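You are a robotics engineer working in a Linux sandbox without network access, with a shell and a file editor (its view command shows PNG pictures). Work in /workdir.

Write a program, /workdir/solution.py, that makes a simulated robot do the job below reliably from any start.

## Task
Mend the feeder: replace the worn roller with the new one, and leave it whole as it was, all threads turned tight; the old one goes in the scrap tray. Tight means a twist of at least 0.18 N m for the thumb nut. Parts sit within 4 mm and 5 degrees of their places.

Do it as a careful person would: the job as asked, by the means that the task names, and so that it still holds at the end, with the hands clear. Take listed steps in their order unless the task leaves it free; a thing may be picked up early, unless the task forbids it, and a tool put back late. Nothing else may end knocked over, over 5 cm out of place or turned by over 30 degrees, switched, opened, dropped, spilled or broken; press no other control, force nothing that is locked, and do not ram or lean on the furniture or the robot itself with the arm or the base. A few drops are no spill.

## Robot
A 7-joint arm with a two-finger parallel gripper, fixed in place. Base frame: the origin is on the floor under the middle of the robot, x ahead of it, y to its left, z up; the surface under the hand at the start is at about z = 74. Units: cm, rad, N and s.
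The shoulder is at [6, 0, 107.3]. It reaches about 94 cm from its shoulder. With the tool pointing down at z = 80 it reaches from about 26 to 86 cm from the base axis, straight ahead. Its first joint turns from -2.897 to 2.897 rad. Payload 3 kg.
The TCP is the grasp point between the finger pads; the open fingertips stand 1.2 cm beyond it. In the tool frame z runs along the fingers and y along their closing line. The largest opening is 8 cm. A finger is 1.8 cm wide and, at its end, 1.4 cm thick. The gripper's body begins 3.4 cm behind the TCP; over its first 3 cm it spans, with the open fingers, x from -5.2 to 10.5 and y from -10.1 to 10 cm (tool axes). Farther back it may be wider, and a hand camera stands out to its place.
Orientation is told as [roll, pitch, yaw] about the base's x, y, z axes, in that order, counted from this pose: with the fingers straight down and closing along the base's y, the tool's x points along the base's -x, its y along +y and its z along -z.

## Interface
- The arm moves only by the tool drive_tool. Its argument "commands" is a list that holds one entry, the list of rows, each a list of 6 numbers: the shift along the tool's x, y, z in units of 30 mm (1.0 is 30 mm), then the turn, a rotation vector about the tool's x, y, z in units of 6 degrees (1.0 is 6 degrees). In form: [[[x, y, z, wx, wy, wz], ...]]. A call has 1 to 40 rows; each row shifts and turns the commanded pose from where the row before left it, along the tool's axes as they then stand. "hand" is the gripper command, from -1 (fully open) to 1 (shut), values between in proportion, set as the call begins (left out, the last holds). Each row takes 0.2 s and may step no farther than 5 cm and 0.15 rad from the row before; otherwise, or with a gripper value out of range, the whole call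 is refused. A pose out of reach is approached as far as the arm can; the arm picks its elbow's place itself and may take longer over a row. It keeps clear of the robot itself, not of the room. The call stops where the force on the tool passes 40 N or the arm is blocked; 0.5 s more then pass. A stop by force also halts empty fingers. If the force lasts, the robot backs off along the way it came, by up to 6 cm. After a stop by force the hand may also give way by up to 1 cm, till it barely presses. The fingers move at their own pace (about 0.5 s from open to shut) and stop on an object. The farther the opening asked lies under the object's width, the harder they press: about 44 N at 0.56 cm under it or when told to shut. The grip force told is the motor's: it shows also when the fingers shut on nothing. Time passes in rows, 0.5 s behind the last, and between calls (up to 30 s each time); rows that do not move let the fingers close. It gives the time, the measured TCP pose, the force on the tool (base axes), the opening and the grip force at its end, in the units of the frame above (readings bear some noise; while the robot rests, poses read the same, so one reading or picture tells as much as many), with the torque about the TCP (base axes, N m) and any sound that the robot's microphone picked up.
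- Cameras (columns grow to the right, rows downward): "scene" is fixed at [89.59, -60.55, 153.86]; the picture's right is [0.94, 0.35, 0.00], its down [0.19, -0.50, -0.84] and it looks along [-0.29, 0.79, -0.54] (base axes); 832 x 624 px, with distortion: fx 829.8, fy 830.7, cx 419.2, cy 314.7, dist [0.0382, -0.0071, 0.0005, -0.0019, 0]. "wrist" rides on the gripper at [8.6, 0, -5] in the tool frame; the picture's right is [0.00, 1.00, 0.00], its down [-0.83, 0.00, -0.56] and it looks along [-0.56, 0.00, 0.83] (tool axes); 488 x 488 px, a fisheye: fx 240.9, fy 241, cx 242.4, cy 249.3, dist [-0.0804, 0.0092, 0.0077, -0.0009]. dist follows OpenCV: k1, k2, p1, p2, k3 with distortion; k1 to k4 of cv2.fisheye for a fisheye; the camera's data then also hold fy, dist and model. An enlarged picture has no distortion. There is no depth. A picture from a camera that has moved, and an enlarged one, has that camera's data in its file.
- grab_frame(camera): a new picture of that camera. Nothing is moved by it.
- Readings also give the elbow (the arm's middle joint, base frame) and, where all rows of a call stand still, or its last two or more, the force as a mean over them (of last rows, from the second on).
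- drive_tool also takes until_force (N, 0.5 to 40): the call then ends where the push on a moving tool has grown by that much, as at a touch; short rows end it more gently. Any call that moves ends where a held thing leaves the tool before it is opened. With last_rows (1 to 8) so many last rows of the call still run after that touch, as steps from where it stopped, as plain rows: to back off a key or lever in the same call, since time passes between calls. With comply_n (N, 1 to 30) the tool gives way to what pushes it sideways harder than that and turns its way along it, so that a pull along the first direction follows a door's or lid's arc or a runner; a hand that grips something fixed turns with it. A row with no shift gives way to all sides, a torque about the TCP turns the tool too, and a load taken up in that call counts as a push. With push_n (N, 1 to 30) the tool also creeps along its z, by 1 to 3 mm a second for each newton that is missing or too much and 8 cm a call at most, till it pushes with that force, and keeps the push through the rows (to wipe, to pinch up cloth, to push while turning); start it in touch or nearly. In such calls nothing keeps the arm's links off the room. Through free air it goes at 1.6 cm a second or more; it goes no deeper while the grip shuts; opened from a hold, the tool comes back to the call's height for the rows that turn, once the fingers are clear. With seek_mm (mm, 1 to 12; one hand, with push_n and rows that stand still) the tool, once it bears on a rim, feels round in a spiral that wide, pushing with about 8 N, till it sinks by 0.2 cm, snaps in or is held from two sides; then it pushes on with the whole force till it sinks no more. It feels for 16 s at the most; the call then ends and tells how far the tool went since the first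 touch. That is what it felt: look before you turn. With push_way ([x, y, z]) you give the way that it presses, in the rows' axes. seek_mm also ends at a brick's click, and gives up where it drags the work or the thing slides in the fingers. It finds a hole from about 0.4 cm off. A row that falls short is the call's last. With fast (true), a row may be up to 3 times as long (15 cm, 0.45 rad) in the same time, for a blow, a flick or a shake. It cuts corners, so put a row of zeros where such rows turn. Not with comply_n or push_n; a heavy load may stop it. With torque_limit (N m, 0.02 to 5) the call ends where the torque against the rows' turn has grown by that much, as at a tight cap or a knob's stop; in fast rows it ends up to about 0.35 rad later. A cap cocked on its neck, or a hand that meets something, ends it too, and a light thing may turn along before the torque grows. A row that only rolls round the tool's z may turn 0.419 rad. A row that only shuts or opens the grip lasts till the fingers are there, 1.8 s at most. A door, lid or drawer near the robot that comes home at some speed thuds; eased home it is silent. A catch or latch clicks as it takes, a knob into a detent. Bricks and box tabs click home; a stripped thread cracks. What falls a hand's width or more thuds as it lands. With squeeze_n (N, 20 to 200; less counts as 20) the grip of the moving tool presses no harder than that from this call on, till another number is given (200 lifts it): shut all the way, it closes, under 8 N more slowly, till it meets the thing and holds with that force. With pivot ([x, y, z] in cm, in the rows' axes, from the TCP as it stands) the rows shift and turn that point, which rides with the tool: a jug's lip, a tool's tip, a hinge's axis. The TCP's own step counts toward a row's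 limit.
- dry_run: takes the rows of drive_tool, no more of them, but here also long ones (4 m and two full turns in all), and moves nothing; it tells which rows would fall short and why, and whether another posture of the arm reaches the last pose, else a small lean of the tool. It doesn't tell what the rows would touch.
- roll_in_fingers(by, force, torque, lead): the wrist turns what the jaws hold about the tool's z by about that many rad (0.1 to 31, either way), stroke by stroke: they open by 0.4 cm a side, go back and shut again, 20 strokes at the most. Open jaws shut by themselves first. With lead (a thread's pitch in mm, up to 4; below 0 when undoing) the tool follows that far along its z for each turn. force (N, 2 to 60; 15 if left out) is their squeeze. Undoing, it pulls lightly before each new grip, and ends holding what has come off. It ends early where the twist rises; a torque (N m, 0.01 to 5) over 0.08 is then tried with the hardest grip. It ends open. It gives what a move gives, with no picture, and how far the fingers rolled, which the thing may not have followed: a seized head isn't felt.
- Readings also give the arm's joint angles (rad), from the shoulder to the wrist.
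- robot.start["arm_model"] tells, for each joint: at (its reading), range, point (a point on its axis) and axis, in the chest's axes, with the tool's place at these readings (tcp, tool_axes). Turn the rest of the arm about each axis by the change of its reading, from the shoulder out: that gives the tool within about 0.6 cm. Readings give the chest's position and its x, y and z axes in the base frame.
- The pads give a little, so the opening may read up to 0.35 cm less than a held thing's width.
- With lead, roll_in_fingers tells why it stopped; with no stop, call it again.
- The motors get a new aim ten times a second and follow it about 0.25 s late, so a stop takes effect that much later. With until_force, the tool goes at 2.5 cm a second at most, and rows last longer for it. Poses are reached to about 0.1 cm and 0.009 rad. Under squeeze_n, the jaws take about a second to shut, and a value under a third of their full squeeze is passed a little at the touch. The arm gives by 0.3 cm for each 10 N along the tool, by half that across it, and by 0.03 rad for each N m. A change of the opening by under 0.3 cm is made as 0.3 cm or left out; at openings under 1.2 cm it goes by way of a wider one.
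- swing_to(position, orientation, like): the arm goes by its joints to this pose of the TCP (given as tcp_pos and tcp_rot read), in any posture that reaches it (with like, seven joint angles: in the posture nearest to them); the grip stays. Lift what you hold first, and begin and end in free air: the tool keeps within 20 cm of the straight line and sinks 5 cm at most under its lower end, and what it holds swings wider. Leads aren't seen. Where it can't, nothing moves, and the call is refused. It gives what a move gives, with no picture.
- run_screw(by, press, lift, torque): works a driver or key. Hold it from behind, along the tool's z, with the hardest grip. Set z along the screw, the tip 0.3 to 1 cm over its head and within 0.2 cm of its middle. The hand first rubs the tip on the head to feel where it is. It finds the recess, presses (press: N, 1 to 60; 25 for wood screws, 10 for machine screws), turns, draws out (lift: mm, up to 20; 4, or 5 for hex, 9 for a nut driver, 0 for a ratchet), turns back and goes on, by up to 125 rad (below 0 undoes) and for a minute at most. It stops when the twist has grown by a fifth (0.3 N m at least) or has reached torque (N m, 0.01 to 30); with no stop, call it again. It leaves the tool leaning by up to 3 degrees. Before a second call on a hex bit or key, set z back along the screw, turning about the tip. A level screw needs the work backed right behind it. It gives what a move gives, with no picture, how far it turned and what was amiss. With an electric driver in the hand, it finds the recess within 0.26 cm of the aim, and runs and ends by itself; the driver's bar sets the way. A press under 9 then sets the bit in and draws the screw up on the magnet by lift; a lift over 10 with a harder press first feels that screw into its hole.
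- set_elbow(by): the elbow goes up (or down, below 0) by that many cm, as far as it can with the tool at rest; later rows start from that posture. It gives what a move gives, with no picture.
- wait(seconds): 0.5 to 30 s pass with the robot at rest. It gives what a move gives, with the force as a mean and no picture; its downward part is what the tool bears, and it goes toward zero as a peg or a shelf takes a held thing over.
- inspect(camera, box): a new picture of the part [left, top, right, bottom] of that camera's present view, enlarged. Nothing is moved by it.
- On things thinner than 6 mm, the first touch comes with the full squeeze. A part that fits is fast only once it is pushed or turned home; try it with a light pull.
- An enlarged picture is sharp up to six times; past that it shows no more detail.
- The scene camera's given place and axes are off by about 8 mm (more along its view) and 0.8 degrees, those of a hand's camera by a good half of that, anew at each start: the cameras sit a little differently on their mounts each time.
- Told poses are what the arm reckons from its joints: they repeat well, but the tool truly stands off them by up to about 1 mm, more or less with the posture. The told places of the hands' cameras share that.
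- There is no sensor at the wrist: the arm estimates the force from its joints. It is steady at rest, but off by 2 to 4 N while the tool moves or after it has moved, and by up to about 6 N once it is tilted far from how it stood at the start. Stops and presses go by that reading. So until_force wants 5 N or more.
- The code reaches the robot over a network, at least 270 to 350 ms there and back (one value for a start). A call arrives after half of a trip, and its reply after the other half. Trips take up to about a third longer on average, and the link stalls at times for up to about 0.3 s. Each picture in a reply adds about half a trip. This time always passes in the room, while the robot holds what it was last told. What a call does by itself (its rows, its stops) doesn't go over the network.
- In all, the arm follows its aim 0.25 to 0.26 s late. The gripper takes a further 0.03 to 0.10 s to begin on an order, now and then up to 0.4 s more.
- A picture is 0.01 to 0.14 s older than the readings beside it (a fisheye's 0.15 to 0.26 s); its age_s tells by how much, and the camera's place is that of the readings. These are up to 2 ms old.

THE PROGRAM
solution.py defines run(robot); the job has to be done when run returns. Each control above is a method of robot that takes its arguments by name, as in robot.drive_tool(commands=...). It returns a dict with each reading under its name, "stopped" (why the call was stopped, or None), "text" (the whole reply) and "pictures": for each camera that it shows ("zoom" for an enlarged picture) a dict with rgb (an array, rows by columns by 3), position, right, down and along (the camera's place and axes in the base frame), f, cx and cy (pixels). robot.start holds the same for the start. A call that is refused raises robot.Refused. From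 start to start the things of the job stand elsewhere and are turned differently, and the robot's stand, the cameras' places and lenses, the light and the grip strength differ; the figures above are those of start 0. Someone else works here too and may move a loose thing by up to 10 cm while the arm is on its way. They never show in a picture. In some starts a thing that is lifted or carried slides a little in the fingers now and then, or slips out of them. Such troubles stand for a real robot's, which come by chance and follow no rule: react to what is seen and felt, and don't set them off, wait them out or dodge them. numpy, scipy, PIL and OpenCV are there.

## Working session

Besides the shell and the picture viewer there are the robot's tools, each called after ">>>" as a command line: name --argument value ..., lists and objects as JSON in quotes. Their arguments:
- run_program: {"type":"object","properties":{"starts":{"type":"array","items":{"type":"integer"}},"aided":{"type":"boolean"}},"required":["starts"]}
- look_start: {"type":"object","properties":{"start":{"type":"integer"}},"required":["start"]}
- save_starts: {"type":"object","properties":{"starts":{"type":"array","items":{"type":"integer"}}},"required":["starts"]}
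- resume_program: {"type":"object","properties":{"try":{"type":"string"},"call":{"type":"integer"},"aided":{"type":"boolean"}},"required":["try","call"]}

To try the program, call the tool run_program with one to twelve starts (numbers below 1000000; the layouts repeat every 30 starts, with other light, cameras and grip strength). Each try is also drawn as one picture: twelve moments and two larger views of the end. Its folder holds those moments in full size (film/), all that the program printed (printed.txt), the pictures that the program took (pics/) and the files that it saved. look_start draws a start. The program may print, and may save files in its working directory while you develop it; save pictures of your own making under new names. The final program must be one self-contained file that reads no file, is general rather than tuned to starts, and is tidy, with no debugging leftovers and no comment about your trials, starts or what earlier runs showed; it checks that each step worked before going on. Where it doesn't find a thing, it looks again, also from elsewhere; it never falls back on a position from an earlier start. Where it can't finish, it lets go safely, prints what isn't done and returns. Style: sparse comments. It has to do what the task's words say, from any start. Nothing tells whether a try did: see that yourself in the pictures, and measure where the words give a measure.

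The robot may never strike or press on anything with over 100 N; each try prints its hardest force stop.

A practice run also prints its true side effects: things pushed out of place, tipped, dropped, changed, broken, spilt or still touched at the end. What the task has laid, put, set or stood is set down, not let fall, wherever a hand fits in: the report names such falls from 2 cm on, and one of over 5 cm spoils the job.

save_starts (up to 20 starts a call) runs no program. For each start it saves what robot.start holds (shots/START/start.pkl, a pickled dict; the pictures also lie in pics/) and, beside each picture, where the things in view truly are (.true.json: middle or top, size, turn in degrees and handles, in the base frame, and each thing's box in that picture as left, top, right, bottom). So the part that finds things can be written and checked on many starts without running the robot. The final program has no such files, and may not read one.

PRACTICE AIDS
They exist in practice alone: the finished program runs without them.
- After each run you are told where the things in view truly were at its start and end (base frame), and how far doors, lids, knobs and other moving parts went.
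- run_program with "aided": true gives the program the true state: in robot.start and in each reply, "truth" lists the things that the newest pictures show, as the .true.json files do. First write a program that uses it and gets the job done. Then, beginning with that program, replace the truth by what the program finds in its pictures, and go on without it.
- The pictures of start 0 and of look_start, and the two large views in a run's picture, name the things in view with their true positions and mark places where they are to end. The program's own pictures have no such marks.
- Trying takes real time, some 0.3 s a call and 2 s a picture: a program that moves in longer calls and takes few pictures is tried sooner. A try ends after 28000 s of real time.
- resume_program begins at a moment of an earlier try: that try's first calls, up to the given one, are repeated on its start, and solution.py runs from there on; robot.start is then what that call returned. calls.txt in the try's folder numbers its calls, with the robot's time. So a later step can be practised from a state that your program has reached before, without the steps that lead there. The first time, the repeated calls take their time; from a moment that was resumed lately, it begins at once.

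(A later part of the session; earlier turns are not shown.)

```bash
cd /workdir && ls && cat build.sh && wc -l src/* && cat src/6_job.py
```

```text
__pycache__
build.sh
dev
pics
runs
shots
solution.py
src
start0
#!/bin/sh
cd /workdir
if [ "$1" = final ]; then cat src/*.py > solution.py; else D="$1"; [ -z "$D" ] && D="{}"; cat src/*.py dev/debug.py | sed "s/__DROPS__/$D/" > solution.py; fi
python3 -m pyflakes solution.py 2>/dev/null || python3 -m py_compile solution.py
  184 src/1_geometry.py
  125 src/2_models.py
  437 src/3_vision.py
  155 src/4_arm.py
  125 src/5_plan.py
  571 src/6_job.py
 1597 total
# ---------------------------------------------------------------- the job

PITCH = 0.125
THREAD = 0.78
TIGHT = 0.25
NUT_OPENING = 4.8

# Where the hand looks from, in the feeder's frame: x, y, height and yaw in degrees.
OVERVIEW = (-4, -5, 37, 90)
OVER_NUT = (STUD_X, 0, 13, 135)
CLOSE_VIEWS = [(0, 1, 20, 90), (-8, 0, 19, 35), (0, 0, 17, 180), (STUD_X, 0, 14, 225), (STUD_X, 0, 14, 45), OVER_NUT]
LOOKOUTS = [OVERVIEW, (-18, -5, 28, 40), (0, -20, 26, 90), (16, -5, 28, 150), (0, -8, 26, 225)]

# For each seat: how far the part sinks once it is lined up, and the shifts and turns to try if it lands on an edge.
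RING = [(0.18 * k * np.cos(a), 0.18 * k * np.sin(a), 0) for k in (1, 2) for a in rad(np.arange(0, 360, 60 / k))]
SEATING = {
    "new roller": (4.4, [(0, 0, 0), (0.25, 0, 0), (-0.25, 0, 0), (0, 0.3, 0), (0, -0.3, 0)]),
    "bar": (2.6, [(0, 0, 0), (0, 0, 0.02), (0, 0, -0.02), *RING[:6]]),
    "nut": (0.5, [(0, 0, 0), *RING]),
}


class Job:
    def __init__(self, robot):
        self.robot = robot
        self.arm = Arm(robot)
        self.mount = np.eye(4)
        self.places = {}
        self.lost = {}
        self.earlier = {}
        self.shunned = []
        self.overview = None
        self.held = None
        self.grasp = None

    # ---- what is known

    def things(self, *without):
        return [(SOLIDS[name], T) for name, T in self.places.items() if name not in without]

    def seat(self, name):
        return self.places["feeder"] @ SEATS[name]

    def lose(self, name):
        self.lost[name] = self.places.pop(name)

    def in_seat(self, name):
        """Whether a part sits in its place; the nut may stand at any height on the stud."""
        if name == self.held or name not in SEATS or name not in self.places:
            return False
        off = inv(self.seat(name)) @ self.places[name]
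        aligned = {"nut": off[2, 2], "bar": min(abs(off[0, 0]), off[2, 2])}.get(name, off[0, 0]) > 0.99
        return aligned and norm(off[:2, 3]) < 0.6 and -0.35 < off[2, 3] < 0.35 + THREAD * (name == "nut")

    def on_feeder(self, name):
        points = carry(self.places[name], thing_skin(name))
        return clearance(points, [(SOLIDS["feeder"], self.places["feeder"])]) < 0.4 or points[:, 2].min() > BENCH + 5

    def in_tray(self, name):
        points = carry(inv(self.places["tray"]) @ self.places[name], thing_skin(name))
        return name != self.held and (np.abs(points) < (8.6, 5.6, 5.2)).all()

    # ---- seeing

    def look(self):
        picture = self.robot.grab_frame(camera="wrist")["pictures"]["wrist"]
        return View(picture, self.mount, [(hand_parts(round(self.arm.width, 1)), self.arm.pose)])

    def lookout(self, x, y, height, yaw, feeder=None):
        feeder = self.places["feeder"] if feeder is None else feeder
        return self.arm.within_reach(upright(carry(feeder, (x, y, height)), heading(feeder) + rad(yaw)))

    def look_from(self, lookout):
        self.travel(self.lookout(*lookout))
        if lookout in LOOKOUTS:
            self.arm.untwist()
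        return self.look()

    def look_around(self, point):
        views = []
        for turn in np.array([2.1, 0.7, -0.7, -2.1]) * np.copysign(1, self.arm.wrist):
            for height in (11, 14, 18, 24):
                tool = upright(point + UP * height, bearing(point) + WRIST_MIDDLE + turn) @ pose((3, 0, 0))
                tool = self.arm.within_reach(tool)
                if self.room(tool) > 2:
                    with suppress(Trouble):
                        self.travel(tool)
                    views.append(self.look())
                    break
        return views

    def sight_feeder(self):
        """Rough poses of the feeder from the scene camera or, failing that, from the hand's."""
        for turn in (None, None, 0, 45, 90, -45):
            if turn is None:
                view = View(self.robot.grab_frame(camera="scene")["pictures"]["scene"])
            else:
                self.arm.move(upright(carry(pose(turn=UP * rad(turn)), (50, 0, BENCH + 40)), rad(turn)))
                view = self.look()
            yield from candidates(view, "feeder", WHOLE_FEEDER, count=5)[:2]

    def survey(self):
        """Find the feeder, calibrate the hand's camera on it, and find what lies around."""
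        self.places, self.lost = {}, {}
        for rough in self.sight_feeder():
            self.arm.move(self.lookout(*OVERVIEW, rough))
            self.overview = self.look()
            found = candidates(self.overview, "feeder", WHOLE_FEEDER, count=3)
            if found:
                break
        else:
            raise Trouble("the feeder was not found")
        views = [self.overview]
        self.mount[:] = np.eye(4)
        self.calibrate(views, found[0], (8, 5, 3))
        self.find_board(views)
        for lookout in CLOSE_VIEWS:
            views.append(self.look_from(lookout))
            self.calibrate(views, self.places["feeder"], (12, 8, 5, 3))
        if self.calibrate(views, self.places["feeder"], (5, 3, 2, 2)) < 0.5:
            raise Trouble("the feeder could not be measured")
        self.find_board(views[:3])
        self.lost = dict.fromkeys(("tray", "cradle", "new roller"))

    def calibrate(self, views, guess, reaches):
        self.places["feeder"], share = fit(views, WHOLE_FEEDER, guess, LYING, reaches, calibrate=True)
        for name in ("nut", "bar", "worn roller"):
            self.places[name] = self.seat(name)
        return share

    def find_board(self, views):
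        score, guess = board_guess(views[:1], self.places["feeder"])
        if score > 0.25:
            self.places["board"] = fit(views, MODELS["board"], guess, LYING, others=self.things("board"))[0]

    def check(self, name, views, least=0.4):
        """Refine a thing's pose, or count it as lost if at least that much of it should show and it doesn't."""
        known, things = self.places[name], self.things(name)
        views = [view for view in views if shown(view, name, known, things) >= least]
        if views:
            T = confirm(sorted(views, key=lambda view: gap(view.camera, known))[:3], name, known, things)
            if T is None:
                self.lose(name)
            elif not self.in_seat(name) or gap(T, known) > 0.6:
                self.places[name] = T

    def search(self, name, tour):
        """The pose of a lost thing, or None. A dark part is told by what has changed since it was last seen."""
        if name in STANDING:
            return next((T for T in (spot(view, name, self.things()) for view in tour) if T is not None), None)
        colour, known, things = LOOKS[name].colour, [], self.things()
        cue = "change" if colour == "dark" else colour
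        if name in self.earlier:
            old_tour, old = self.earlier[name]
            known = [old[name], self.lost[name], raised(self.seat(name), THREAD * (name == "nut"))]
            moved = [key for key in old if key not in self.places or mismatch(old[key], self.places[key]) > 0.7]
            ghosts = [(SOLIDS[key], self.places[key]) for key in moved if key in self.places]
            ghosts += [(SOLIDS[key], old[key]) for key in moved if old[key][2, 3] > BENCH + 4]
            for view, old_view in zip(tour, old_tour):
                view.compare(old_view, ghosts)
        for point in suspects(tour, name, cue, self.places["feeder"], things) + [T[:3, 3] for T in known[:2]]:
            close = self.look_around(point)
            guesses = [T for T in known if norm(T[:3, 3] - point) < 5]
            if name != "bar":
                guesses += attitudes(close, name, colour, point, things)
            if cue == "change":
                guesses += [fit(tour, MODELS[name], T, FREE, (10, 6, 3), things)[0]
                            for T in attitudes(tour, name, cue, point, things)]
            T = locate(close, name, guesses, things)
            if T is not None:
                return T @ pose(turn=UP * np.pi) if name == "bar" and T[:3, 0] @ known[0][:3, 0] < 0 else T
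        return None

    def take_stock(self):
        """Look over the bench from all sides and find what has moved."""
        self.arm.open(8.0)
        tour = [self.look_from(lookout) for lookout in LOOKOUTS]
        self.overview = tour[0]
        for name in list(self.places):
            if name not in ("feeder", "board") and not self.in_seat(name):
                self.check(name, tour, 0.7)
        for name in [name for name in LOOKS if name in self.lost]:
            T = self.search(name, tour)
            if T is not None:
                self.places[name] = T
                del self.lost[name]
        self.earlier.update(dict.fromkeys(self.places, (tour, dict(self.places))))

    def need(self, *names):
        for name in names:
            if name not in self.places:
                raise Trouble(f"the {name} was not found")

    def find(self, name):
        """Make sure of a thing that should lie before the hand."""
        if name in self.places:
            self.check(name, [self.look()])
        if name in self.lost:
            self.take_stock()
        self.need(name)

    # ---- moving

    def room(self, tool):
        skin = hand_skin(round(self.arm.width, 1))
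        if self.held:
            skin = np.vstack([skin, carry(inv(self.grasp.tool), thing_skin(self.held))])
        return room_for(carry(tool, skin), self.things(self.held), 2.5)

    def passable(self, route):
        stops = [self.arm.pose, *route]
        for a, b in zip(stops, stops[1:]):
            step = unit(b[:3, 3] - a[:3, 3])
            straight = gap(a, b) < 1 or max(abs(step[2]), abs(step @ a[:3, 2])) > 0.98
            needed = 1.0
            if straight and norm(turn_of(inv(a) @ b)) < 0.1:
                needed = min(needed, self.room(a) - 0.3, self.room(b) - 0.3)
            path = way(a, b, 1.5, self.arm.wrist if a is stops[0] else None)
            if any(self.arm.stretch(tool) > WRIST_REACH + 0.3 or self.room(tool) < needed for tool in path):
                return False
        return True

    def route(self, tool):
        """The stops of the shortest free way, or None."""
        line = way(self.arm.pose, tool, 2.0, self.arm.wrist)
        start, middle = self.arm.pose, line[len(line) // 2]
        routes = [[tool]]
        for height, stops in product((5, 8, 10, 12, 14, 17, 22, 30), ((start, tool), (start, middle), (middle, tool))):
            stops = [raised(T, max(BENCH + height - T[2, 3], 0)) for T in stops]
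            routes.append([T for T in stops if gap(T, start) > 0.3 and gap(T, tool) > 0.3] + [tool])
        routes.sort(key=lambda route: sum(gap(a, b) + 1 for a, b in zip([start, *route], route)))
        return next((route for route in routes if self.passable(route)), None)

    def travel(self, tool, tolerance=0.5):
        route = self.route(tool)
        if route is None:
            self.ease(raised(self.arm.pose, 5), 12)
            route = self.route(tool)
        if route is None:
            raise Blocked("there is no free way for the hand")
        for stop in route[:-1]:
            self.move(stop)
        self.move(tool, tolerance)

    def approach(self, tool, hover, tolerance=0.5):
        """Travel to where the hand hovers before a grasp or a release; plans avoid that one if it fails."""
        try:
            self.travel(hover, tolerance)
        except Blocked:
            self.arm.blocked.append(tool)
            raise

    def move(self, tool, tolerance=0.5):
        try:
            self.arm.move(tool, 2.5 if self.held else 4.0, tolerance)
        finally:
            self.check_grip()

    def ease(self, tool, force=8.0, step=0.4):
        reached = self.arm.ease(tool, force, step)
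        self.check_grip()
        return reached

    # ---- holding

    def check_grip(self):
        name = self.held
        if name:
            self.places[name] = self.arm.pose @ inv(self.grasp.tool)
            if abs(self.arm.width - self.grasp.size) > 0.45:
                self.lose(name)
                self.let_go(self.grasp.size + RELEASE)
                raise Trouble(f"the {name} slipped out of the fingers")

    def feel(self):
        """Measure how the held thing sits in the fingers now."""
        name, tool, view = self.held, self.arm.pose, self.look()

        def settle(x, z, pitch):
            guess = tool @ pose((x, 0, z), (0, pitch, 0)) @ inv(self.grasp.tool)
            return fit([view], MODELS[name], guess, IN_HAND, (12, 8, 5, 3, 2, 2), self.things(name), tool)

        T, share = settle(0, 0, 0)
        if share < 0.55:
            slides = grid((0, -0.7, 0.7), (0, -0.4, 0.4, 0.9), rad([0, -12, 12]))
            T, share = max((settle(*slide) for slide in slides), key=lambda result: result[1])
        if share > 0.35:
            self.grasp = self.grasp._replace(tool=inv(T) @ tool)
            self.places[name] = T

    def plan(self, name, goals=()):
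        detours = [(cost + 8, T) for cost, T in self.free_places(name)]
        return best_grasp(self.arm, name, self.places[name], [*goals, *detours], self.things(name))

    def pick(self, name, goals=()):
        """Take a thing with a grasp that also suits one of the goals, or else a free place on the bench."""
        for looks in range(5):
            plan = self.plan(name, goals)
            if plan is None:
                self.lose(name)
                raise Trouble(f"the hand cannot get at the {name}")
            grasp, tool = plan
            hover = backed(tool, 5)
            if looks and gap(hover, self.arm.pose) < 1.5 and norm(turn_of(inv(hover) @ self.arm.pose)) < 0.3:
                break
            self.arm.open(grasp.opening)
            self.approach(tool, hover)
            if self.in_seat(name):
                break
            self.find(name)
        self.arm.open(grasp.opening)
        self.approach(tool, hover, 0.12)
        self.ease(tool)
        if gap(self.arm.pose, tool) < 0.35:
            self.arm.shut()
        if abs(self.arm.width - grasp.size) > 0.3:
            self.arm.blocked.append(tool)
            self.let_go(grasp.opening)
            self.lose(name)
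            raise Trouble(f"the {name} was missed")
        self.lift(name, grasp)

    def lift(self, name, grasp):
        self.held, self.grasp = name, grasp
        here = self.arm.pose
        ways_out = [out(here, height) for out in (raised, backed) for height in np.arange(1.0, 8.0, 0.5)]
        clear = next((T for T in ways_out if self.room(T) > 1.2 and self.passable([T])), raised(here, 6))
        if not self.ease(clear, 18, 0.5):
            self.arm.blocked.append(here)
            self.ease(here)
            self.let_go(grasp.opening)
            self.lose(name)
            raise Trouble(f"the {name} is caught")
        self.feel()

    def let_go(self, opening):
        self.arm.open(opening)
        self.held = None
        self.ease(backed(self.arm.pose, 5), 12, 0.5)

    def bring(self, goals, height):
        """Carry the held thing to above the best of the goals; returns that goal, or None if the grasp suits none."""
        goals = stations(self.held, goals)
        for looks in range(4):
            _, tool, goal = best_release(self.arm, goals, self.grasp, self.things(self.held))
            if tool is None:
                return None
            if looks and gap(raised(tool, height), self.arm.pose) < 1.5:
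                break
            self.approach(tool, raised(tool, height))
            self.feel()
        return goal

    def set_down(self, goal):
        name = self.held
        self.travel(raised(goal @ self.grasp.tool, 1.5), 0.2)
        self.ease(raised(goal @ self.grasp.tool, -0.6), 7, 0.3)
        if self.places[name][2, 3] > goal[2, 3] + 0.6:
            self.shunned.append(goal[:3, 3])
            self.ease(raised(self.arm.pose, 4), 15)
            raise Trouble(f"something is in the way of the {name}")
        self.let_go(self.grasp.size + RELEASE)
        self.places[name] = goal
        if "roller" not in name and tilt(goal) > 0.05:
            self.lose(name)
        self.find(name)

    def free_places(self, name):
        """Costed poses for a part on bare stretches of the bench in front of the feeder."""
        feeder, skin, view = self.places["feeder"], thing_skin(name), self.overview
        spaces = []
        for x, y, yaw in grid(span(24, 3), np.arange(-25.0, -8.0, 2.0), [0] if name == "nut" else rad([0, 60, -60])):
            T = feeder @ pose((x, y, -skin[:, 2].min()), UP * yaw)
            points = carry(T, skin[::5])
            room = min([clearance(points, self.things(name), 6.0), *[norm(T[:3, 3] - p) - 5 for p in self.shunned]])
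            bare = np.nan_to_num(view.shows("bench", points * (1, 1, 0) + UP * BENCH)).mean()
            if room > 2.0:
                cost = gap(T, self.seat(name)) / 15 + 3 * ramp(room, 6, 2) + 4 * ramp(bare, 0.9, 0.5) + abs(yaw)
                spaces.append((cost, yaw, T))
        spaces.sort(key=first)
        places = []
        for lean, extra in RESTS[name].items():
            rest = pose(turn=(rad(lean), 0, 0))
            rest = raised(rest, skin[:, 2].min() - carry(rest, skin)[:, 2].min())
            turns = ([0] if lean == 0 else range(0, 360, 30)) if name == "nut" else (0, 180)
            chosen = [space for yaw in {s[1] for s in spaces} for space in [s for s in spaces if s[1] == yaw][:6]]
            places += [(cost + extra + 4 * height, raised(spun(T @ rest, rad(turn)), height))
                       for cost, _, T in chosen for turn in turns for height in (0, 0.5, 1)]
        return places

    def park(self):
        goal = self.bring(self.free_places(self.held), 3)
        if goal is None:
            raise Trouble(f"there is no room for the {self.held}")
        self.set_down(goal)

    def fetch(self, name, goals, height):
        """Get a part to above one of its goals, with fresh grasps by way of the bench where needed."""
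        for _ in range(5):
            if self.held != name:
                self.pick(name, goals)
            goal = self.bring(goals, height)
            if goal is not None:
                return goal
            self.park()
        raise Trouble(f"no grasp on the {name} suits its place")

    # ---- the nut

    def nut_grasp(self, height):
        """The tool on the stud's axis, as it is turned now, to hold the nut that far above its seat."""
        return upright(raised(self.seat("nut"), height + 0.5)[:3, 3], heading(self.arm.pose @ DOWN))

    def nut_height(self):
        view, seat = self.look(), self.seat("nut")
        self.places["nut"] = max((fit([view], MODELS["nut"], raised(seat, height), ON_STUD, others=self.things("nut"))
                                  for height in np.arange(0, 1, 0.25)), key=lambda result: result[1])[0]
        self.check("nut", [view], 0.0)
        if "nut" in self.lost or not self.in_seat("nut"):
            self.let_go(NUT_OPENING)
            raise Trouble("the nut is not on the stud")
        return float(np.clip(self.places["nut"][2, 3] - seat[2, 3], 0, THREAD))

    def reach_nut(self):
        self.arm.open(NUT_OPENING)
        self.travel(self.lookout(*OVER_NUT), 0.12)
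        if not self.ease(self.nut_grasp(self.nut_height())):
            self.let_go(NUT_OPENING)
            raise Trouble("the fingers do not get round the nut")

    def unscrew(self):
        self.reach_nut()
        for _ in range(10):
            height = self.nut_height()
            self.move(self.nut_grasp(height), 0.15)
            if height > THREAD - 0.15:
                self.arm.shut()
                if self.arm.ease(raised(self.arm.pose, 0.8), 10, 0.2):
                    return self.lift("nut", GRASPS["nut"][0])
                self.arm.open(NUT_OPENING)
                self.move(self.nut_grasp(height), 0.15)
            self.arm.roll(-np.clip((THREAD - height) / PITCH, 0.5, 2))
            if self.arm.width < NUT_OPENING - 1:
                return self.lift("nut", GRASPS["nut"][0])
        self.let_go(NUT_OPENING)
        raise Trouble("the nut does not come off")

    def tighten(self):
        """Turn the nut on in small steps with the hardest grip; returns the twist that it has borne."""
        self.move(upright(self.nut_grasp(0)[:3, 3], heading(self.places["feeder"]) + rad(150)), 0.1)
        self.arm.rest()
        slack = self.arm.twist
        self.arm.shut()
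        for _ in range(40):
            self.arm.go(self.arm.aim @ pose(turn=UP * 0.03))
            self.arm.rest()
            if self.arm.twist - slack > TIGHT + 0.05:
                break
        strained = self.arm.twist
        self.arm.open(NUT_OPENING)
        return strained - self.arm.twist

    # ---- the steps

    def prepare(self):
        """Take stock, and clear the feeder of what has fallen on it."""
        if not self.held:
            self.take_stock()
            for name in ("bar", "nut"):
                if name in self.places and not self.in_seat(name) and self.on_feeder(name) and self.plan(name):
                    self.pick(name)
                    self.park()

    def take_off(self, name):
        self.need(name)
        if self.in_seat(name):
            self.unscrew() if name == "nut" else self.pick(name)
        if self.held:
            self.park()

    def scrap(self):
        name = "worn roller"
        self.need(name, "tray")
        if not self.in_tray(name):
            goals = [(norm((x, y)) / 2, self.places["tray"] @ pose((x, y, 2.4), UP * yaw) @ pose((-0.5, 0, 0)))
                     for x in (0, -1, 1) for y in (0, -1, 1) for yaw in (0, np.pi)]
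            self.set_down(self.fetch(name, goals, 4))
        if not self.in_tray(name):
            raise Trouble("the worn roller is not in the tray")

    def refit(self, name, height=0.0):
        """Lower a part onto its seat, or that far above it, and let it go."""
        self.need(name)
        if self.in_seat(name):
            return
        depth, misses = SEATING[name]
        seat = raised(self.seat(name), height)
        goals = [(0.0, seat), (4.0, spun(seat, np.pi))] if name == "bar" else [(0.0, seat)]
        goal = self.fetch(name, goals, depth + 1.3)
        for x, y, turn in misses:
            aim = shifted(spun(goal, turn), self.places["feeder"][:3, :3] @ (x, y, 0))
            self.move(raised(aim @ self.grasp.tool, depth + 0.4), 0.07)
            self.ease(raised(aim @ self.grasp.tool, -0.3), 10, 0.25)
            self.feel()
            if self.places[name][2, 3] < seat[2, 3] + 0.25:
                self.let_go(self.grasp.size + RELEASE)
                self.places[name] = goal
                self.find(name)
                if not self.in_seat(name):
                    raise Trouble(f"the {name} does not sit right")
                return
            self.ease(raised(self.arm.pose, seat[2, 3] + depth + 0.5 - self.places[name][2, 3]), 18)
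        self.park()
        raise Trouble(f"the {name} does not go into its place")

    def screw_on(self):
        self.refit("nut", THREAD - 0.05)
        self.reach_nut()
        for _ in range(10):
            height = self.nut_height()
            self.move(self.nut_grasp(height), 0.15)
            if height < 0.15 and self.tighten() > TIGHT:
                break
            self.arm.roll(np.clip(height / PITCH, 0.5, 2))
        else:
            self.let_go(NUT_OPENING)
            raise Trouble("the nut does not get tight")
        self.let_go(NUT_OPENING)
        if self.nut_height() > 0.2:
            raise Trouble("the nut is not down on the bar")

    def withdraw(self):
        """Set down what is still held and take the hand away."""
        try:
            if self.held:
                self.park()
        finally:
            if self.held:
                self.arm.ease(raised(self.arm.pose, BENCH - self.arm.pose[2, 3]))
                self.let_go(8.0)
            if "feeder" in self.places:
                self.travel(self.lookout(*OVERVIEW))


def run(robot):
    job = Job(robot)
    steps = [
        ("find the feeder", job.survey),
        ("take the thumb nut off", lambda: job.take_off("nut")),
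        ("take the pressure bar off", lambda: job.take_off("bar")),
        ("lay the worn roller in the scrap tray", job.scrap),
        ("fit the new roller", lambda: job.refit("new roller")),
        ("put the pressure bar back", lambda: job.refit("bar")),
        ("screw the thumb nut on tight", job.screw_on),
    ]
    setbacks = 0
    while steps and setbacks < 6:
        text, step = steps[0]
        try:
            if step != job.survey:
                job.prepare()
            step()
            steps, setbacks = steps[1:], 0
        except (Trouble, robot.Refused) as trouble:
            print(f"Trying to {text}: {trouble}.")
            setbacks += 1
    try:
        job.withdraw()
    except (Trouble, robot.Refused) as trouble:
        print(f"Withdrawing: {trouble}.")
    print("Not done: " + "; ".join(text for text, _ in steps) + "." if steps else "The feeder is mended.")
```

```bash
cd /workdir && cat src/4_arm.py && cat src/5_plan.py
```

```text
# ---------------------------------------------------------------- the arm

DOWN = pose(turn=(0, np.pi, 0))
WRIST_MIDDLE = np.pi / 4
WRIST_SWING = 2.5
WRIST_REACH = 71.2
UPPER_ARM, FOREARM = 32.7, 39.3


class Trouble(Exception):
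    """A step went wrong and has to be tried again."""


class Blocked(Trouble):
    """The hand does not get where it should."""


def upright(point, yaw, lean=(0, 0, 0)):
    return pose(point, lean) @ pose(turn=UP * yaw) @ DOWN


def backed(tool, distance):
    return tool @ pose((0, 0, -distance))


def wrist_turn(tool):
    """The wrist's turn from the middle of its range; tool may be a stack of poses."""
    x, z, at = tool[..., :3, 0], tool[..., :3, 2], tool[..., :3, 3]
    level = x + (z - UP) * x[..., 2:] / (1.000001 - z[..., 2:])
    return wrap(np.arctan2(-level[..., 1], -level[..., 0]) - np.arctan2(at[..., 1], at[..., 0]) - WRIST_MIDDLE)


def posture(tool):
    """Place, lean from straight down, and the wrist's turn."""
    return np.r_[tool[:3, 3], unit(np.cross(-UP, tool[:3, 2])) * angle(-UP, tool[:3, 2]), wrist_turn(tool)]


def way(start, end, step, wrist=None):
    """Poses along the straight line, with the wrist turning inside its range."""
    a, b = posture(start), posture(end)
    if wrist is not None:
        a[6] = wrist + wrap(a[6] - wrist)
    if abs(wrap(b[6] - a[6])) < 0.5:
        b[6] = a[6] + wrap(b[6] - a[6])
    swing = wrap(bearing(b) - bearing(a))
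    turn = norm(b[3:6] - a[3:6]) + abs(b[6] - a[6]) + 1.5 * abs(swing)
    count = int(max(norm(b[:3] - a[:3]) / step, turn / 0.13)) + 1
    return [upright(p[:3], p[6] + bearing(p) + WRIST_MIDDLE, p[3:6]) for p in np.linspace(a, b, count + 1)]


class Arm:
    def __init__(self, robot):
        self.robot = robot
        self.shoulder = np.add(robot.start["chest position"], robot.start["arm_model"]["point"][0])
        self.note(robot.start)
        self.aim = self.pose
        self.blocked = []

    def note(self, reply):
        self.pose = pose(reply["tcp_pos"], Rotation.from_euler("xyz", reply["tcp_rot"]).as_rotvec()) @ DOWN
        self.joints = reply["joint angles"]
        self.wrist = -self.joints[6] - WRIST_MIDDLE
        self.width = reply["gripper_width"]
        self.twist = reply["moment"][2]
        self.stopped = reply["stopped"]

    def stretch(self, tool):
        """How far the wrist is from the shoulder."""
        flange = backed(tool, 20.7)[..., :3, 3] - self.shoulder
        along = (flange * tool[..., :3, 2]).sum(-1)
        return np.hypot(along, np.sqrt((flange ** 2).sum(-1) - along ** 2) - 8.8)

    def bend(self, tool):
        """The sine of the angle by which the hand points down from the forearm; the wrist flips where it is zero."""
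        flange, reach = backed(tool, 20.7)[..., :3, 3] - self.shoulder, self.stretch(tool)
        out = norm(flange[..., :2], axis=-1)
        elbow = np.arccos(np.clip((reach ** 2 + FOREARM ** 2 - UPPER_ARM ** 2) / (2 * reach * FOREARM), -1, 1))
        pitch = np.arctan2(flange[..., 2], out) - elbow - 0.21
        return (flange * tool[..., :3, 2])[..., :2].sum(-1) / out * np.sin(pitch) - tool[..., 2, 2] * np.cos(pitch)

    def strain(self, tool):
        """Small for an easy pose, more near the arm's limits or where it was blocked, infinite beyond the limits."""
        reach, turn, fall = self.stretch(tool), abs(wrist_turn(tool)), -tool[..., 2, 2]
        flip = ramp(self.bend(tool), 0.45, 0.2) * ramp(fall, 0.97, 0.93)
        blocks = sum(ramp(norm((tool - T) * (5, 5, 5, 1), axis=(-2, -1)), 3, 1) for T in self.blocked)
        strain = (2 * ramp(reach, WRIST_REACH - 2, WRIST_REACH) + ramp(turn, WRIST_SWING - 0.5, WRIST_SWING)
                  + 4 * flip + turn / 20 + 2 * (1 - fall) + 6 * blocks)
        able = (reach > 25) & (reach < WRIST_REACH) & (flip < 1) & (turn < WRIST_SWING) & (fall > 0.4)
        return np.where(able & (blocks < 1.5), strain, np.inf)

    def within_reach(self, tool):
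        while self.stretch(tool) > WRIST_REACH - 2.5:
            tool = shifted(tool, -unit(tool[:3, 3] * (1, 1, 0)))
        return tool

    def go(self, tool, step=3.0, **options):
        """Move in a straight line; tells whether the move ran to its end."""
        path = way(self.aim, tool, step, self.wrist)
        steps = [inv(a) @ b for a, b in zip(path, path[1:])]
        rows = [np.r_[T[:3, 3] / 3, turn_of(T) / rad(6)].tolist() for T in steps]
        for k in range(0, len(rows), 40):
            self.note(self.robot.drive_tool(commands=[rows[k:k + 40]], **options))
            if self.stopped or gap(self.pose, path[min(k + 40, len(rows))]) > 0.8:
                self.aim = self.pose
                return False
        miss = inv(tool) @ self.pose
        self.aim = tool @ pose(miss[:3, 3] / 2, turn_of(miss) / 2)
        return True

    def move(self, tool, step=3.0, tolerance=0.5):
        """Move through free air and correct until the pose is met."""
        for _ in range(5):
            if not self.go(tool, step) and self.stopped:
                raise Blocked("the arm was stopped on its way")
            if mismatch(self.pose, tool) < tolerance:
                break
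        if mismatch(self.pose, tool) > 1:
            raise Blocked("the arm fell short")

    def untwist(self):
        """Bring the elbow back over the line to the hand, if it has wandered; the hand needs room around it."""
        if max(abs(self.joints[2]), abs(self.joints[4])) > 0.5:
            at, angles = self.pose[:3, 3], Rotation.from_matrix((self.pose @ DOWN)[:3, :3]).as_euler("xyz")
            turn = wrist_turn(self.pose) + WRIST_MIDDLE
            like = np.array([bearing(at - self.shoulder), 0, 0, self.joints[3], 0, self.joints[5], -turn])
            with suppress(self.robot.Refused):
                self.note(self.robot.swing_to(position=at.tolist(), orientation=angles.tolist(), like=like.tolist()))
                self.aim = self.pose

    def ease(self, tool, force=8.0, step=0.4):
        """Move gently until something is touched; tells whether the pose was reached."""
        for _ in range(4):
            before = self.pose
            if self.go(tool, step, until_force=force):
                return True
            if gap(before, self.pose) < 0.25 or self.width < 0.5:
                break
        return False

    def rest(self, **options):
        self.note(self.robot.drive_tool(commands=[[[0.0] * 6] * 4], **options))

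    def open(self, width):
        self.rest(hand=float(np.clip(1 - width / 4, -1, 1)))

    def shut(self):
        self.rest(hand=1.0, squeeze_n=200)

    def roll(self, turns):
        """Turn the nut between the fingers, on or (below zero) off."""
        lead, torque = (10 * PITCH, 0.3) if turns > 0 else (-10 * PITCH, 1.0)
        self.note(self.robot.roll_in_fingers(by=float(2 * np.pi * turns), lead=lead, force=40, torque=torque))
        self.aim = self.pose


# ---------------------------------------------------------------- grasps

Grasp = namedtuple("Grasp", "cost tool size opening")
RELEASE = 0.7


def hold(at, yaw=0, pitch=0, rise=0.0):
    """The tool in a thing's frame; a positive pitch raises the camera."""
    return pose(at, UP * rad(yaw)) @ pose(turn=(np.pi, 0, 0)) @ backed(pose(turn=(0, rad(pitch), 0)), rise)


def with_openings(size, holds):
    openings = {min(size + room, 8.0): extra for extra, room in ((0.8, 0.7), (0.4, 1.2), (0, 2.4))}
    return [Grasp(cost + extra, tool, size, opening) for cost, tool in holds for opening, extra in openings.items()]


ROLLER_GRASPS = with_openings(4.0, [
    (abs(x) / 2 + abs(pitch - 6) / 10 + yaw / 360 + rise, hold((x, 0, 0), yaw, pitch, rise))
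    for x in (0, -1.3, 1.3, -2.4, 2.4) for yaw in (0, 180) for pitch in (6, 15, 24, 32, -6, -15, -24)
    for rise in (0.3, 0.6)
]) + [Grasp(9.0, hold((0, 0, 0), yaw, 0, 1.9), 6.8, 7.8) for yaw in (90, -90)]
NUT_GRASPS = with_openings(3.1, [
    (abs(pitch) / 20, hold((0, 0, 0.3), 0, pitch, 0.2 + min(abs(np.sin(rad(pitch))), 0.5)))
    for pitch in range(-180, 180, 10)
] + [
    (abs(pitch) / 20, hold((0, 0, -0.7), 0, pitch)) for pitch in range(-175, 180, 5) if abs(pitch) > 120
]) + with_openings(1.8, [(9, pose(turn=(np.pi / 2, 0, 0)) @ hold((0, 0, 0.3), yaw)) for yaw in (0, 180)])
BAR_GRASPS = with_openings(1.8, [
    (abs(x) + abs(pitch) / 10 + yaw / 90, hold((x, 0, 2.15 + abs(pitch) / 70), yaw, pitch))
    for x in (0, -2, 2) for yaw in (0, 180) for pitch in (0, 12, -12, 24, -24)
]) + with_openings(7.0, [
    (5 + abs(pitch) / 30, hold((0, 0, 1.95), yaw, pitch, 0.6)) for yaw in (90, -90) for pitch in range(-120, 121, 10)
]) + with_openings(3.2, [
    (9 + abs(pitch) / 10, pose((x, 0, z), (rad(roll), 0, 0)) @ hold((0, 0, 0.3), yaw, pitch))
    for roll, z in ((90, 0.9), (-90, 0.9), (180, 0)) for x in (0, -2, 2) for yaw in (0, 180) for pitch in (0, 20, -20)
])
GRASPS = {name: sorted(grasps, key=first) for name, grasps in (
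    ("nut", NUT_GRASPS), ("bar", BAR_GRASPS), ("new roller", ROLLER_GRASPS), ("worn roller", ROLLER_GRASPS))}

# How a part may be left on the bench, by its tilt in degrees; the cost is what it takes to right it afterwards.
RESTS = {
    "nut": {0: 0, 40: 3, 90: 18, 102: 19, 180: 36},
    "bar": {0: 0, 10: 2, -10: 2, 90: 18, -90: 18, 155: 30, -155: 30},
    "new roller": {0: 0},
    "worn roller": {0: 0},
}


def guises(name, T):
    """The poses that a round thing at T can as well be said to have, each with a cost."""
    if name == "bar":
        return [(0.0, T)]
    if name == "nut":
        level = T @ pose(turn=UP * np.arctan2(T[2, 1], T[2, 0]) * (abs(T[2, 2]) < 0.99))
        return [(0.0, level @ pose(turn=UP * rad(yaw))) for yaw in range(0, 360, 15)]
    level = T @ pose(turn=(np.arctan2(-T[2, 1], T[2, 2]), 0, 0))
    return [(abs(roll - 7) / 10, level @ pose(turn=(rad(roll), 0, 0)))
            for roll in (0, 7, -7, 14, -14, 20, -20, 24, -24, 28, -28, 32, -32, 42, -42)]


def stations(name, places):
    """All guises of the costed places, as an array of costs and one of poses."""
    found = [(cost + extra, T) for cost, place in places for extra, T in guises(name, place)]
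    return np.array([cost for cost, _ in found]), np.array([T for _, T in found]).reshape(-1, 4, 4)


@lru_cache(None)
def hand_skin(width):
    """Points on the hand; all but the fingers are grown by a margin."""
    palm, *fingers = hand_parts(width)
    grown = [Part(part.corners + 0.2 * np.sign(part.corners - part.middle)) for part in (palm, *WRIST_PARTS)]
    return np.vstack([part.skin(0.7) for part in fingers] + [part.skin(1.0) for part in grown])


@lru_cache(None)
def hand_hull(width):
    return hand_skin(width)[ConvexHull(hand_skin(width)).vertices]


def crowding(room):
    return np.where(room > 0.08, 3 * ramp(room, 0.7, 0.08) ** 2, np.inf)


def best_stance(arm, places, grasp, things, budget=np.inf):
    """The cheapest way to have the grasp on a thing at one of the stations: cost, tool and the thing's pose."""
    width = round(grasp.opening, 1)
    costs, poses = places
    tools = poses @ grasp.tool
    lowest = (tools[:, 2, :3] @ hand_hull(width).T).min(1) + tools[:, 2, 3] - BENCH
    costs = costs + np.maximum(arm.strain(tools), arm.strain(backed(tools, 5)))
    bounds = costs + crowding(lowest)
    best = (budget, None, None)
    for k in np.argsort(bounds):
        if bounds[k] >= best[0]:
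            break
        tool, room = tools[k], lowest[k]
        for at in (tool, backed(tool, 2), backed(tool, 5), raised(tool, 2), raised(tool, 5)):
            if costs[k] + crowding(room) < best[0]:
                room = min(room, clearance(carry(at, hand_skin(width)), things, 0.8))
        if costs[k] + crowding(room) < best[0]:
            best = (costs[k] + crowding(room), tool, poses[k])
    return best


def best_release(arm, goals, grasp, things, budget=np.inf):
    return best_stance(arm, goals, grasp._replace(opening=grasp.size + RELEASE), things, budget)


def best_grasp(arm, name, start, goals, things):
    """The grasp that best suits both the start and one of the goals, with the tool's pose for it; or None."""
    least, best = np.inf, None
    start, goals = stations(name, [(0.0, start)]), stations(name, goals)
    for grasp in GRASPS[name]:
        if grasp.cost >= least:
            break
        if clearance(hand_skin(round(grasp.opening, 1)), [(SOLIDS[name], inv(grasp.tool))], 0.2) < 0.1:
            continue
        cost, tool, _ = best_stance(arm, start, grasp, things, least - grasp.cost)
        if tool is not None:
            rest, release, _ = best_release(arm, goals, grasp, things, least - grasp.cost - cost)
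            if release is not None:
                least, best = grasp.cost + cost + rest, (grasp, tool)
    return best
```

```bash
cd /workdir && cat src/1_geometry.py src/2_models.py
```

```text
"""Replace the worn roller of the webbing feeder. Units: cm, rad, N. Poses are 4 x 4 matrices."""
from collections import namedtuple
from contextlib import suppress
from functools import lru_cache
from itertools import product

import cv2
import numpy as np
from scipy import ndimage
from scipy.spatial import ConvexHull
from scipy.spatial.transform import Rotation

BENCH = 74.0
UP = np.array([0.0, 0.0, 1.0])
rad = np.radians
norm = np.linalg.norm
inv = np.linalg.inv


# ---------------------------------------------------------------- geometry

def pose(shift=(0, 0, 0), turn=(0, 0, 0)):
    T = np.eye(4)
    T[:3, :3] = Rotation.from_rotvec(np.asarray(turn, float)).as_matrix()
    T[:3, 3] = shift
    return T


def on_bench(x, y, yaw=0.0, height=0.0):
    return pose((x, y, BENCH + height), (0, 0, yaw))


def carry(T, points):
    return np.asarray(points, float) @ T[:3, :3].T + T[:3, 3]


def shifted(T, shift):
    return pose(shift) @ T


def raised(T, height):
    return shifted(T, UP * height)


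def unit(v):
    return np.asarray(v, float) / (norm(v) + 1e-12)


def wrap(angle):
    return (angle + np.pi) % (2 * np.pi) - np.pi


def heading(T):
    return np.arctan2(T[1, 0], T[0, 0])


def bearing(point):
    return np.arctan2(point[1], point[0])


def turn_of(T):
    return Rotation.from_matrix(T[:3, :3]).as_rotvec()


def gap(A, B):
    return norm(A[:3, 3] - B[:3, 3])


def mismatch(A, B):
    return gap(A, B) + 5 * norm(turn_of(inv(A) @ B))


def angle(a, b):
    return np.arctan2(norm(np.cross(a, b)), np.dot(a, b))


def tilt(T):
    return angle(T[:3, 2], UP)


def spun(T, turn):
    return pose(T[:3, 3]) @ pose(turn=UP * turn) @ pose(-T[:3, 3]) @ T


def grid(*axes):
    return np.stack(np.meshgrid(*axes, indexing="ij"), -1).reshape(-1, len(axes))


def span(reach, step):
    n = int(round(reach / step))
    return np.arange(-n, n + 1) * step


def cube(reach, step):
    return grid(*[span(reach, step)] * 3)


def box(x, y, z, bevel=0.0):
    corners = np.array(list(product(x, y, z)), float)
    if not bevel:
        return corners
    signs = np.sign(corners - corners.mean(0))
    ways = np.array([unit(w) for w in product((0, 0.5, 1), repeat=3) if max(w) == 1])
    return ((corners - signs * bevel)[:, None] + signs[:, None] * ways * bevel).reshape(-1, 3)


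def rod(axis, ends, radius, at=(0, 0), sides=32):
    a = np.arange(sides) * 2 * np.pi / sides
    ring = np.c_[at[0] + radius * np.cos(a), at[1] + radius * np.sin(a)]
    return np.vstack([np.insert(ring, axis, end, 1) for end in ends])


class Part:
    """A convex solid or a flat mark; its outline is matched in pictures with the given weight."""

    def __init__(self, corners, colour=None, weight=1.0):
        self.corners = np.unique(np.round(corners, 5), axis=0)
        self.colour = colour
        self.weight = weight if colour else 0.0
        self.middle = self.corners.mean(0)
        self.low, self.high = self.corners.min(0), self.corners.max(0)
        self.solid = (self.high - self.low).min() > 1e-3
        solid = self.corners if self.solid else np.vstack([self.corners, self.middle + 0.01])
        self.planes = np.unique(ConvexHull(solid).equations.round(5), axis=0)

    def entry(self, eye, rays):
        """How far along each ray the part begins (inf for a miss)."""
        slope = rays @ self.planes[:, :3].T
        slope[np.abs(slope) < 1e-9] = 1e-9
        t = -(self.planes[:, :3] @ eye + self.planes[:, 3]) / slope
        near = np.where(slope < 0, t, -np.inf).max(1)
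        far = np.where(slope > 0, t, np.inf).min(1)
        return np.where((near < far) & (near > 0), near, np.inf)

    def distance(self, points):
        return (points @ self.planes[:, :3].T + self.planes[:, 3]).max(-1)

    def outline(self, eye, spacing):
        """Points and tangents of the outline seen from eye, spacing rad apart."""
        rays = self.corners - eye
        ahead = unit((rays / norm(rays, axis=1, keepdims=True)).mean(0))
        side = unit(np.cross(ahead, np.eye(3)[np.abs(ahead).argmin()]))
        flat = rays @ np.c_[side, np.cross(ahead, side)] / np.maximum(rays @ ahead, 0.05)[:, None]
        ring = self.corners[cv2.convexHull(flat.astype(np.float32) * 100, returnPoints=False)[:, 0]]
        steps = np.roll(ring, -1, 0) - ring
        sight = ring + steps / 2 - eye
        angles = norm(np.cross(steps, sight), axis=1) / (sight ** 2).sum(1) + 1e-9
        ends = np.cumsum(angles)
        marks = np.arange(spacing / 2, ends[-1], spacing)
        k = np.searchsorted(ends, marks)
        points = ring[k] + steps[k] * (1 - (ends[k] - marks) / angles[k])[:, None]
        return points, steps[k] / norm(steps[k], axis=1, keepdims=True)

    def skin(self, step):
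        """Points that cover the surface."""
        points = [self.corners]
        hull = ConvexHull(self.corners)
        for a, b, c in self.corners[hull.simplices]:
            n = int(max(norm(a - b), norm(b - c), norm(c - a)) / step) + 1
            mix = grid(np.arange(n + 1), np.arange(n + 1))
            mix = mix[mix.sum(1) <= n] / n
            points.append(a + mix @ np.array([b - a, c - a]))
        points = np.vstack(points)
        return points[np.unique(np.round(points / (0.7 * step)), axis=0, return_index=True)[1]]


def clearance(points, things, limit=3.0):
    """The least distance from the points to the things, up to limit."""
    least = limit
    for parts, T in things:
        local = carry(inv(T), points)
        low, high = local.min(0) - limit, local.max(0) + limit
        for part in parts:
            if part.solid and (part.high > low).all() and (part.low < high).all():
                near = local[((local > part.low - limit) & (local < part.high + limit)).all(1)]
                if len(near):
                    least = min(least, part.distance(near).min())
    return least


def room_for(points, things, limit):
    return min(clearance(points, things, limit), points[:, 2].min() - BENCH)


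# ---------------------------------------------------------------- the things, each in its own frame

STUD_X = 8.8
STUD_TOP = 9.5
SEATS = {
    "worn roller": pose((0, 0, 4.5)),
    "new roller": pose((0, 0, 4.5)),
    "bar": pose((0, 0, 7.6)),
    "nut": pose((STUD_X, 0, 9.2)),
}


def cheek(sx, sy):
    profile = [(0.6, 1.2), (3.4, 1.2), (2.0, 6.9), (0.9, 6.9), (0.6, 6.1)]
    return Part([(sx * x, sy * y, z) for x in (3.7, 5.1) for y, z in profile], "green", 0.3)


def roller_parts(colour):
    return [
        Part(rod(0, (-3.4, 3.4), 2.0), colour),
        Part(rod(0, (-5.8, 6.8), 0.5, sides=16), "steel", 0.5),
        Part(rod(0, (5.85, 6.6), 1.53), "brass", 0.5),
    ]


@lru_cache(None)
def hand_parts(width):
    """Palm and fingers in the tool frame."""
    parts = [Part(np.vstack([box((-2.0, 2.0), (-10.1, 10.1), (-3.6,)), box((-2.9, 2.9), (-10.1, 10.1), (-11,))]))]
    for s in (-1, 1):
        y = s * (width / 2 + np.array([0.0, 1.4, 1.0, 2.7]))
        parts.append(Part(box((-0.9, 0.9), y[:2], (-0.9, 1.1))))
        parts.append(Part(np.vstack([box((-1.0, 1.0), (y[2], y[1]), (-0.3,)), box((-1.1, 1.1), y[2:], (-2.1, -3.6))])))
    return parts


WRIST_PARTS = [
    Part(box((-5.3, -2.9), (-2.2, 2.2), (-8.8, -4.7))),
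    Part([(x, y, z) for x, z in ((9.3, -4.6), (11.3, -7.1), (9.0, -8.9), (7.1, -6.2)) for y in (-1.6, 1.6)]),
    Part(box((2.9, 9.0), (-1.5, 1.5), (-10, -7))),
    Part(box((-4.6, 4.6), (-9, 9), (-22, -11))),
]

MODELS = {
    "feeder": [
        Part(box((-10.5, 10.5), (-4.5, 10.5), (0, 1.2), 0.2), "green"),
        Part(box((-5.85, 4.95), (4.55, 9.95), (1.2, 6.2), 0.8), "dark", 0.5),
        Part(box((-4.73, 3.84), (5.82, 8.68), (6.27,)), "white", 2.0),
        Part(box((5.0, 7.2), (5.05, 9.45), (1.2, 7.0), 0.3), "green", 0.5),
        Part(rod(0, (5.8, 6.6), 1.75, (3.35, 4.6)), "brass", 0.2),
        *[Part(box((10.5 * s, 12.7 * s), (-1.2, 1.2), (0, 0.5)), "green", 0.5) for s in (-1, 1)],
        *[Part(rod(2, (1.2, 6.9), 1.1, (STUD_X * s, 0)), "steel", 0.3) for s in (-1, 1)],
        *[Part(rod(2, (6.9, STUD_TOP), 0.4, (STUD_X * s, 0), 12), "steel", 0.3) for s in (-1, 1)],
        *[cheek(sx, sy) for sx in (-1, 1) for sy in (-1, 1)],
    ],
    "bar": [
        Part(box((-10.4, 10.4), (-1.6, 1.6), (-0.7, 0.7)), "steel"),
        Part(box((-3.5, 3.5), (-0.9, 0.9), (0.4, 2.5), 0.3), "dark"),
        *[Part(rod(2, (z,), 0.48, (STUD_X * s, 0)), "hole") for s in (-1, 1) for z in (-0.7, 0.7)],
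    ],
    "nut": [
        Part(rod(2, (-0.35, 0.9), 1.56), "brass"),
        Part(rod(2, (-0.9, -0.35), 0.9), "brass", 0.3),
        Part(rod(2, (0.9,), 1.565), "crease", 0.5),
        Part(rod(2, (-0.9,), 0.905), "crease", 0.3),
        *[Part(rod(2, (z,), 0.41), "hole") for z in (-0.9, 0.9)],
    ],
    "new roller": roller_parts("orange"),
    "worn roller": roller_parts("dark"),
    "tray": [
        Part(box((-9, 9), (-6, 6), (0, 3.5), 0.3), "red"),
    ],
    "cradle": [
        Part(box((-7.5, 7.5), (-3, 3), (0, 0.8)), "wood"),
        *[Part(box((3.7 * s, 5.1 * s), (-1.5, 1.5), (0.8, 3.6)), "wood", 0.1) for s in (-1, 1)],
    ],
    "board": [
        Part([(x, y, z) for x in (-21, 21) for y, z in ((0, 0), (13.4, 26.5), (13.7, 26.3), (0.3, 0))], "paper"),
    ],
}

# What blocks the hand and the sight.
SOLIDS = dict(MODELS)
SOLIDS["feeder"] = [
    *MODELS["feeder"],
    Part(box((-5.85, 4.95), (4.55, 9.95), (1.2, 6.2))),
    *[Part(rod(2, (6.9, STUD_TOP), 0.8, (STUD_X * s, 0), 12)) for s in (-1, 1)],
]
SOLIDS["tray"] = [
    Part(box((-9, 9), (-6, 6), (0, 0.4))),
    *[Part(box((8.2 * s, 9 * s), (-6, 6), (0, 3.5))) for s in (-1, 1)],
    *[Part(box((-9, 9), (5.2 * s, 6 * s), (0, 3.5))) for s in (-1, 1)],
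]
SOLIDS["board"] = [Part([(x, y, z) for x in (-21, 21) for y, z in ((0, 0), (13.4, 26.5), (19, 0))])]

WHOLE_FEEDER = MODELS["feeder"] + [
    Part(carry(SEATS[name], part.corners), part.colour, part.weight)
    for name in ("bar", "nut", "worn roller") for part in MODELS[name]
]

# The telling colour, the radius of its patch, its weight against the outline, and the least evidence for a sighting.
Look = namedtuple("Look", "colour radius weight least")
LOOKS = {
    "feeder": Look("green", 9.0, 0.5, 0.5),
    "tray": Look("red", 8.0, 0.5, 0.6),
    "cradle": Look("wood", 5.0, 0.5, 0.6),
    "new roller": Look("orange", 2.4, 0.5, 0.55),
    "worn roller": Look("dark", 2.4, 0.5, 0.35),
    "bar": Look("dark", 2.0, 0.2, 0.46),
    "nut": Look("brass", 1.4, 0.5, 0.48),
}

# For things that stay upright: the height of that patch and the yaws to tell apart.
STANDING = {"feeder": (2.0, 360), "tray": (2.0, 180), "cradle": (0.8, 180)}


@lru_cache(None)
def thing_skin(name):
    return np.vstack([part.skin(0.8) for part in MODELS[name] if part.solid])


def length(name):
    return np.ptp(thing_skin(name)[:, 0])
```

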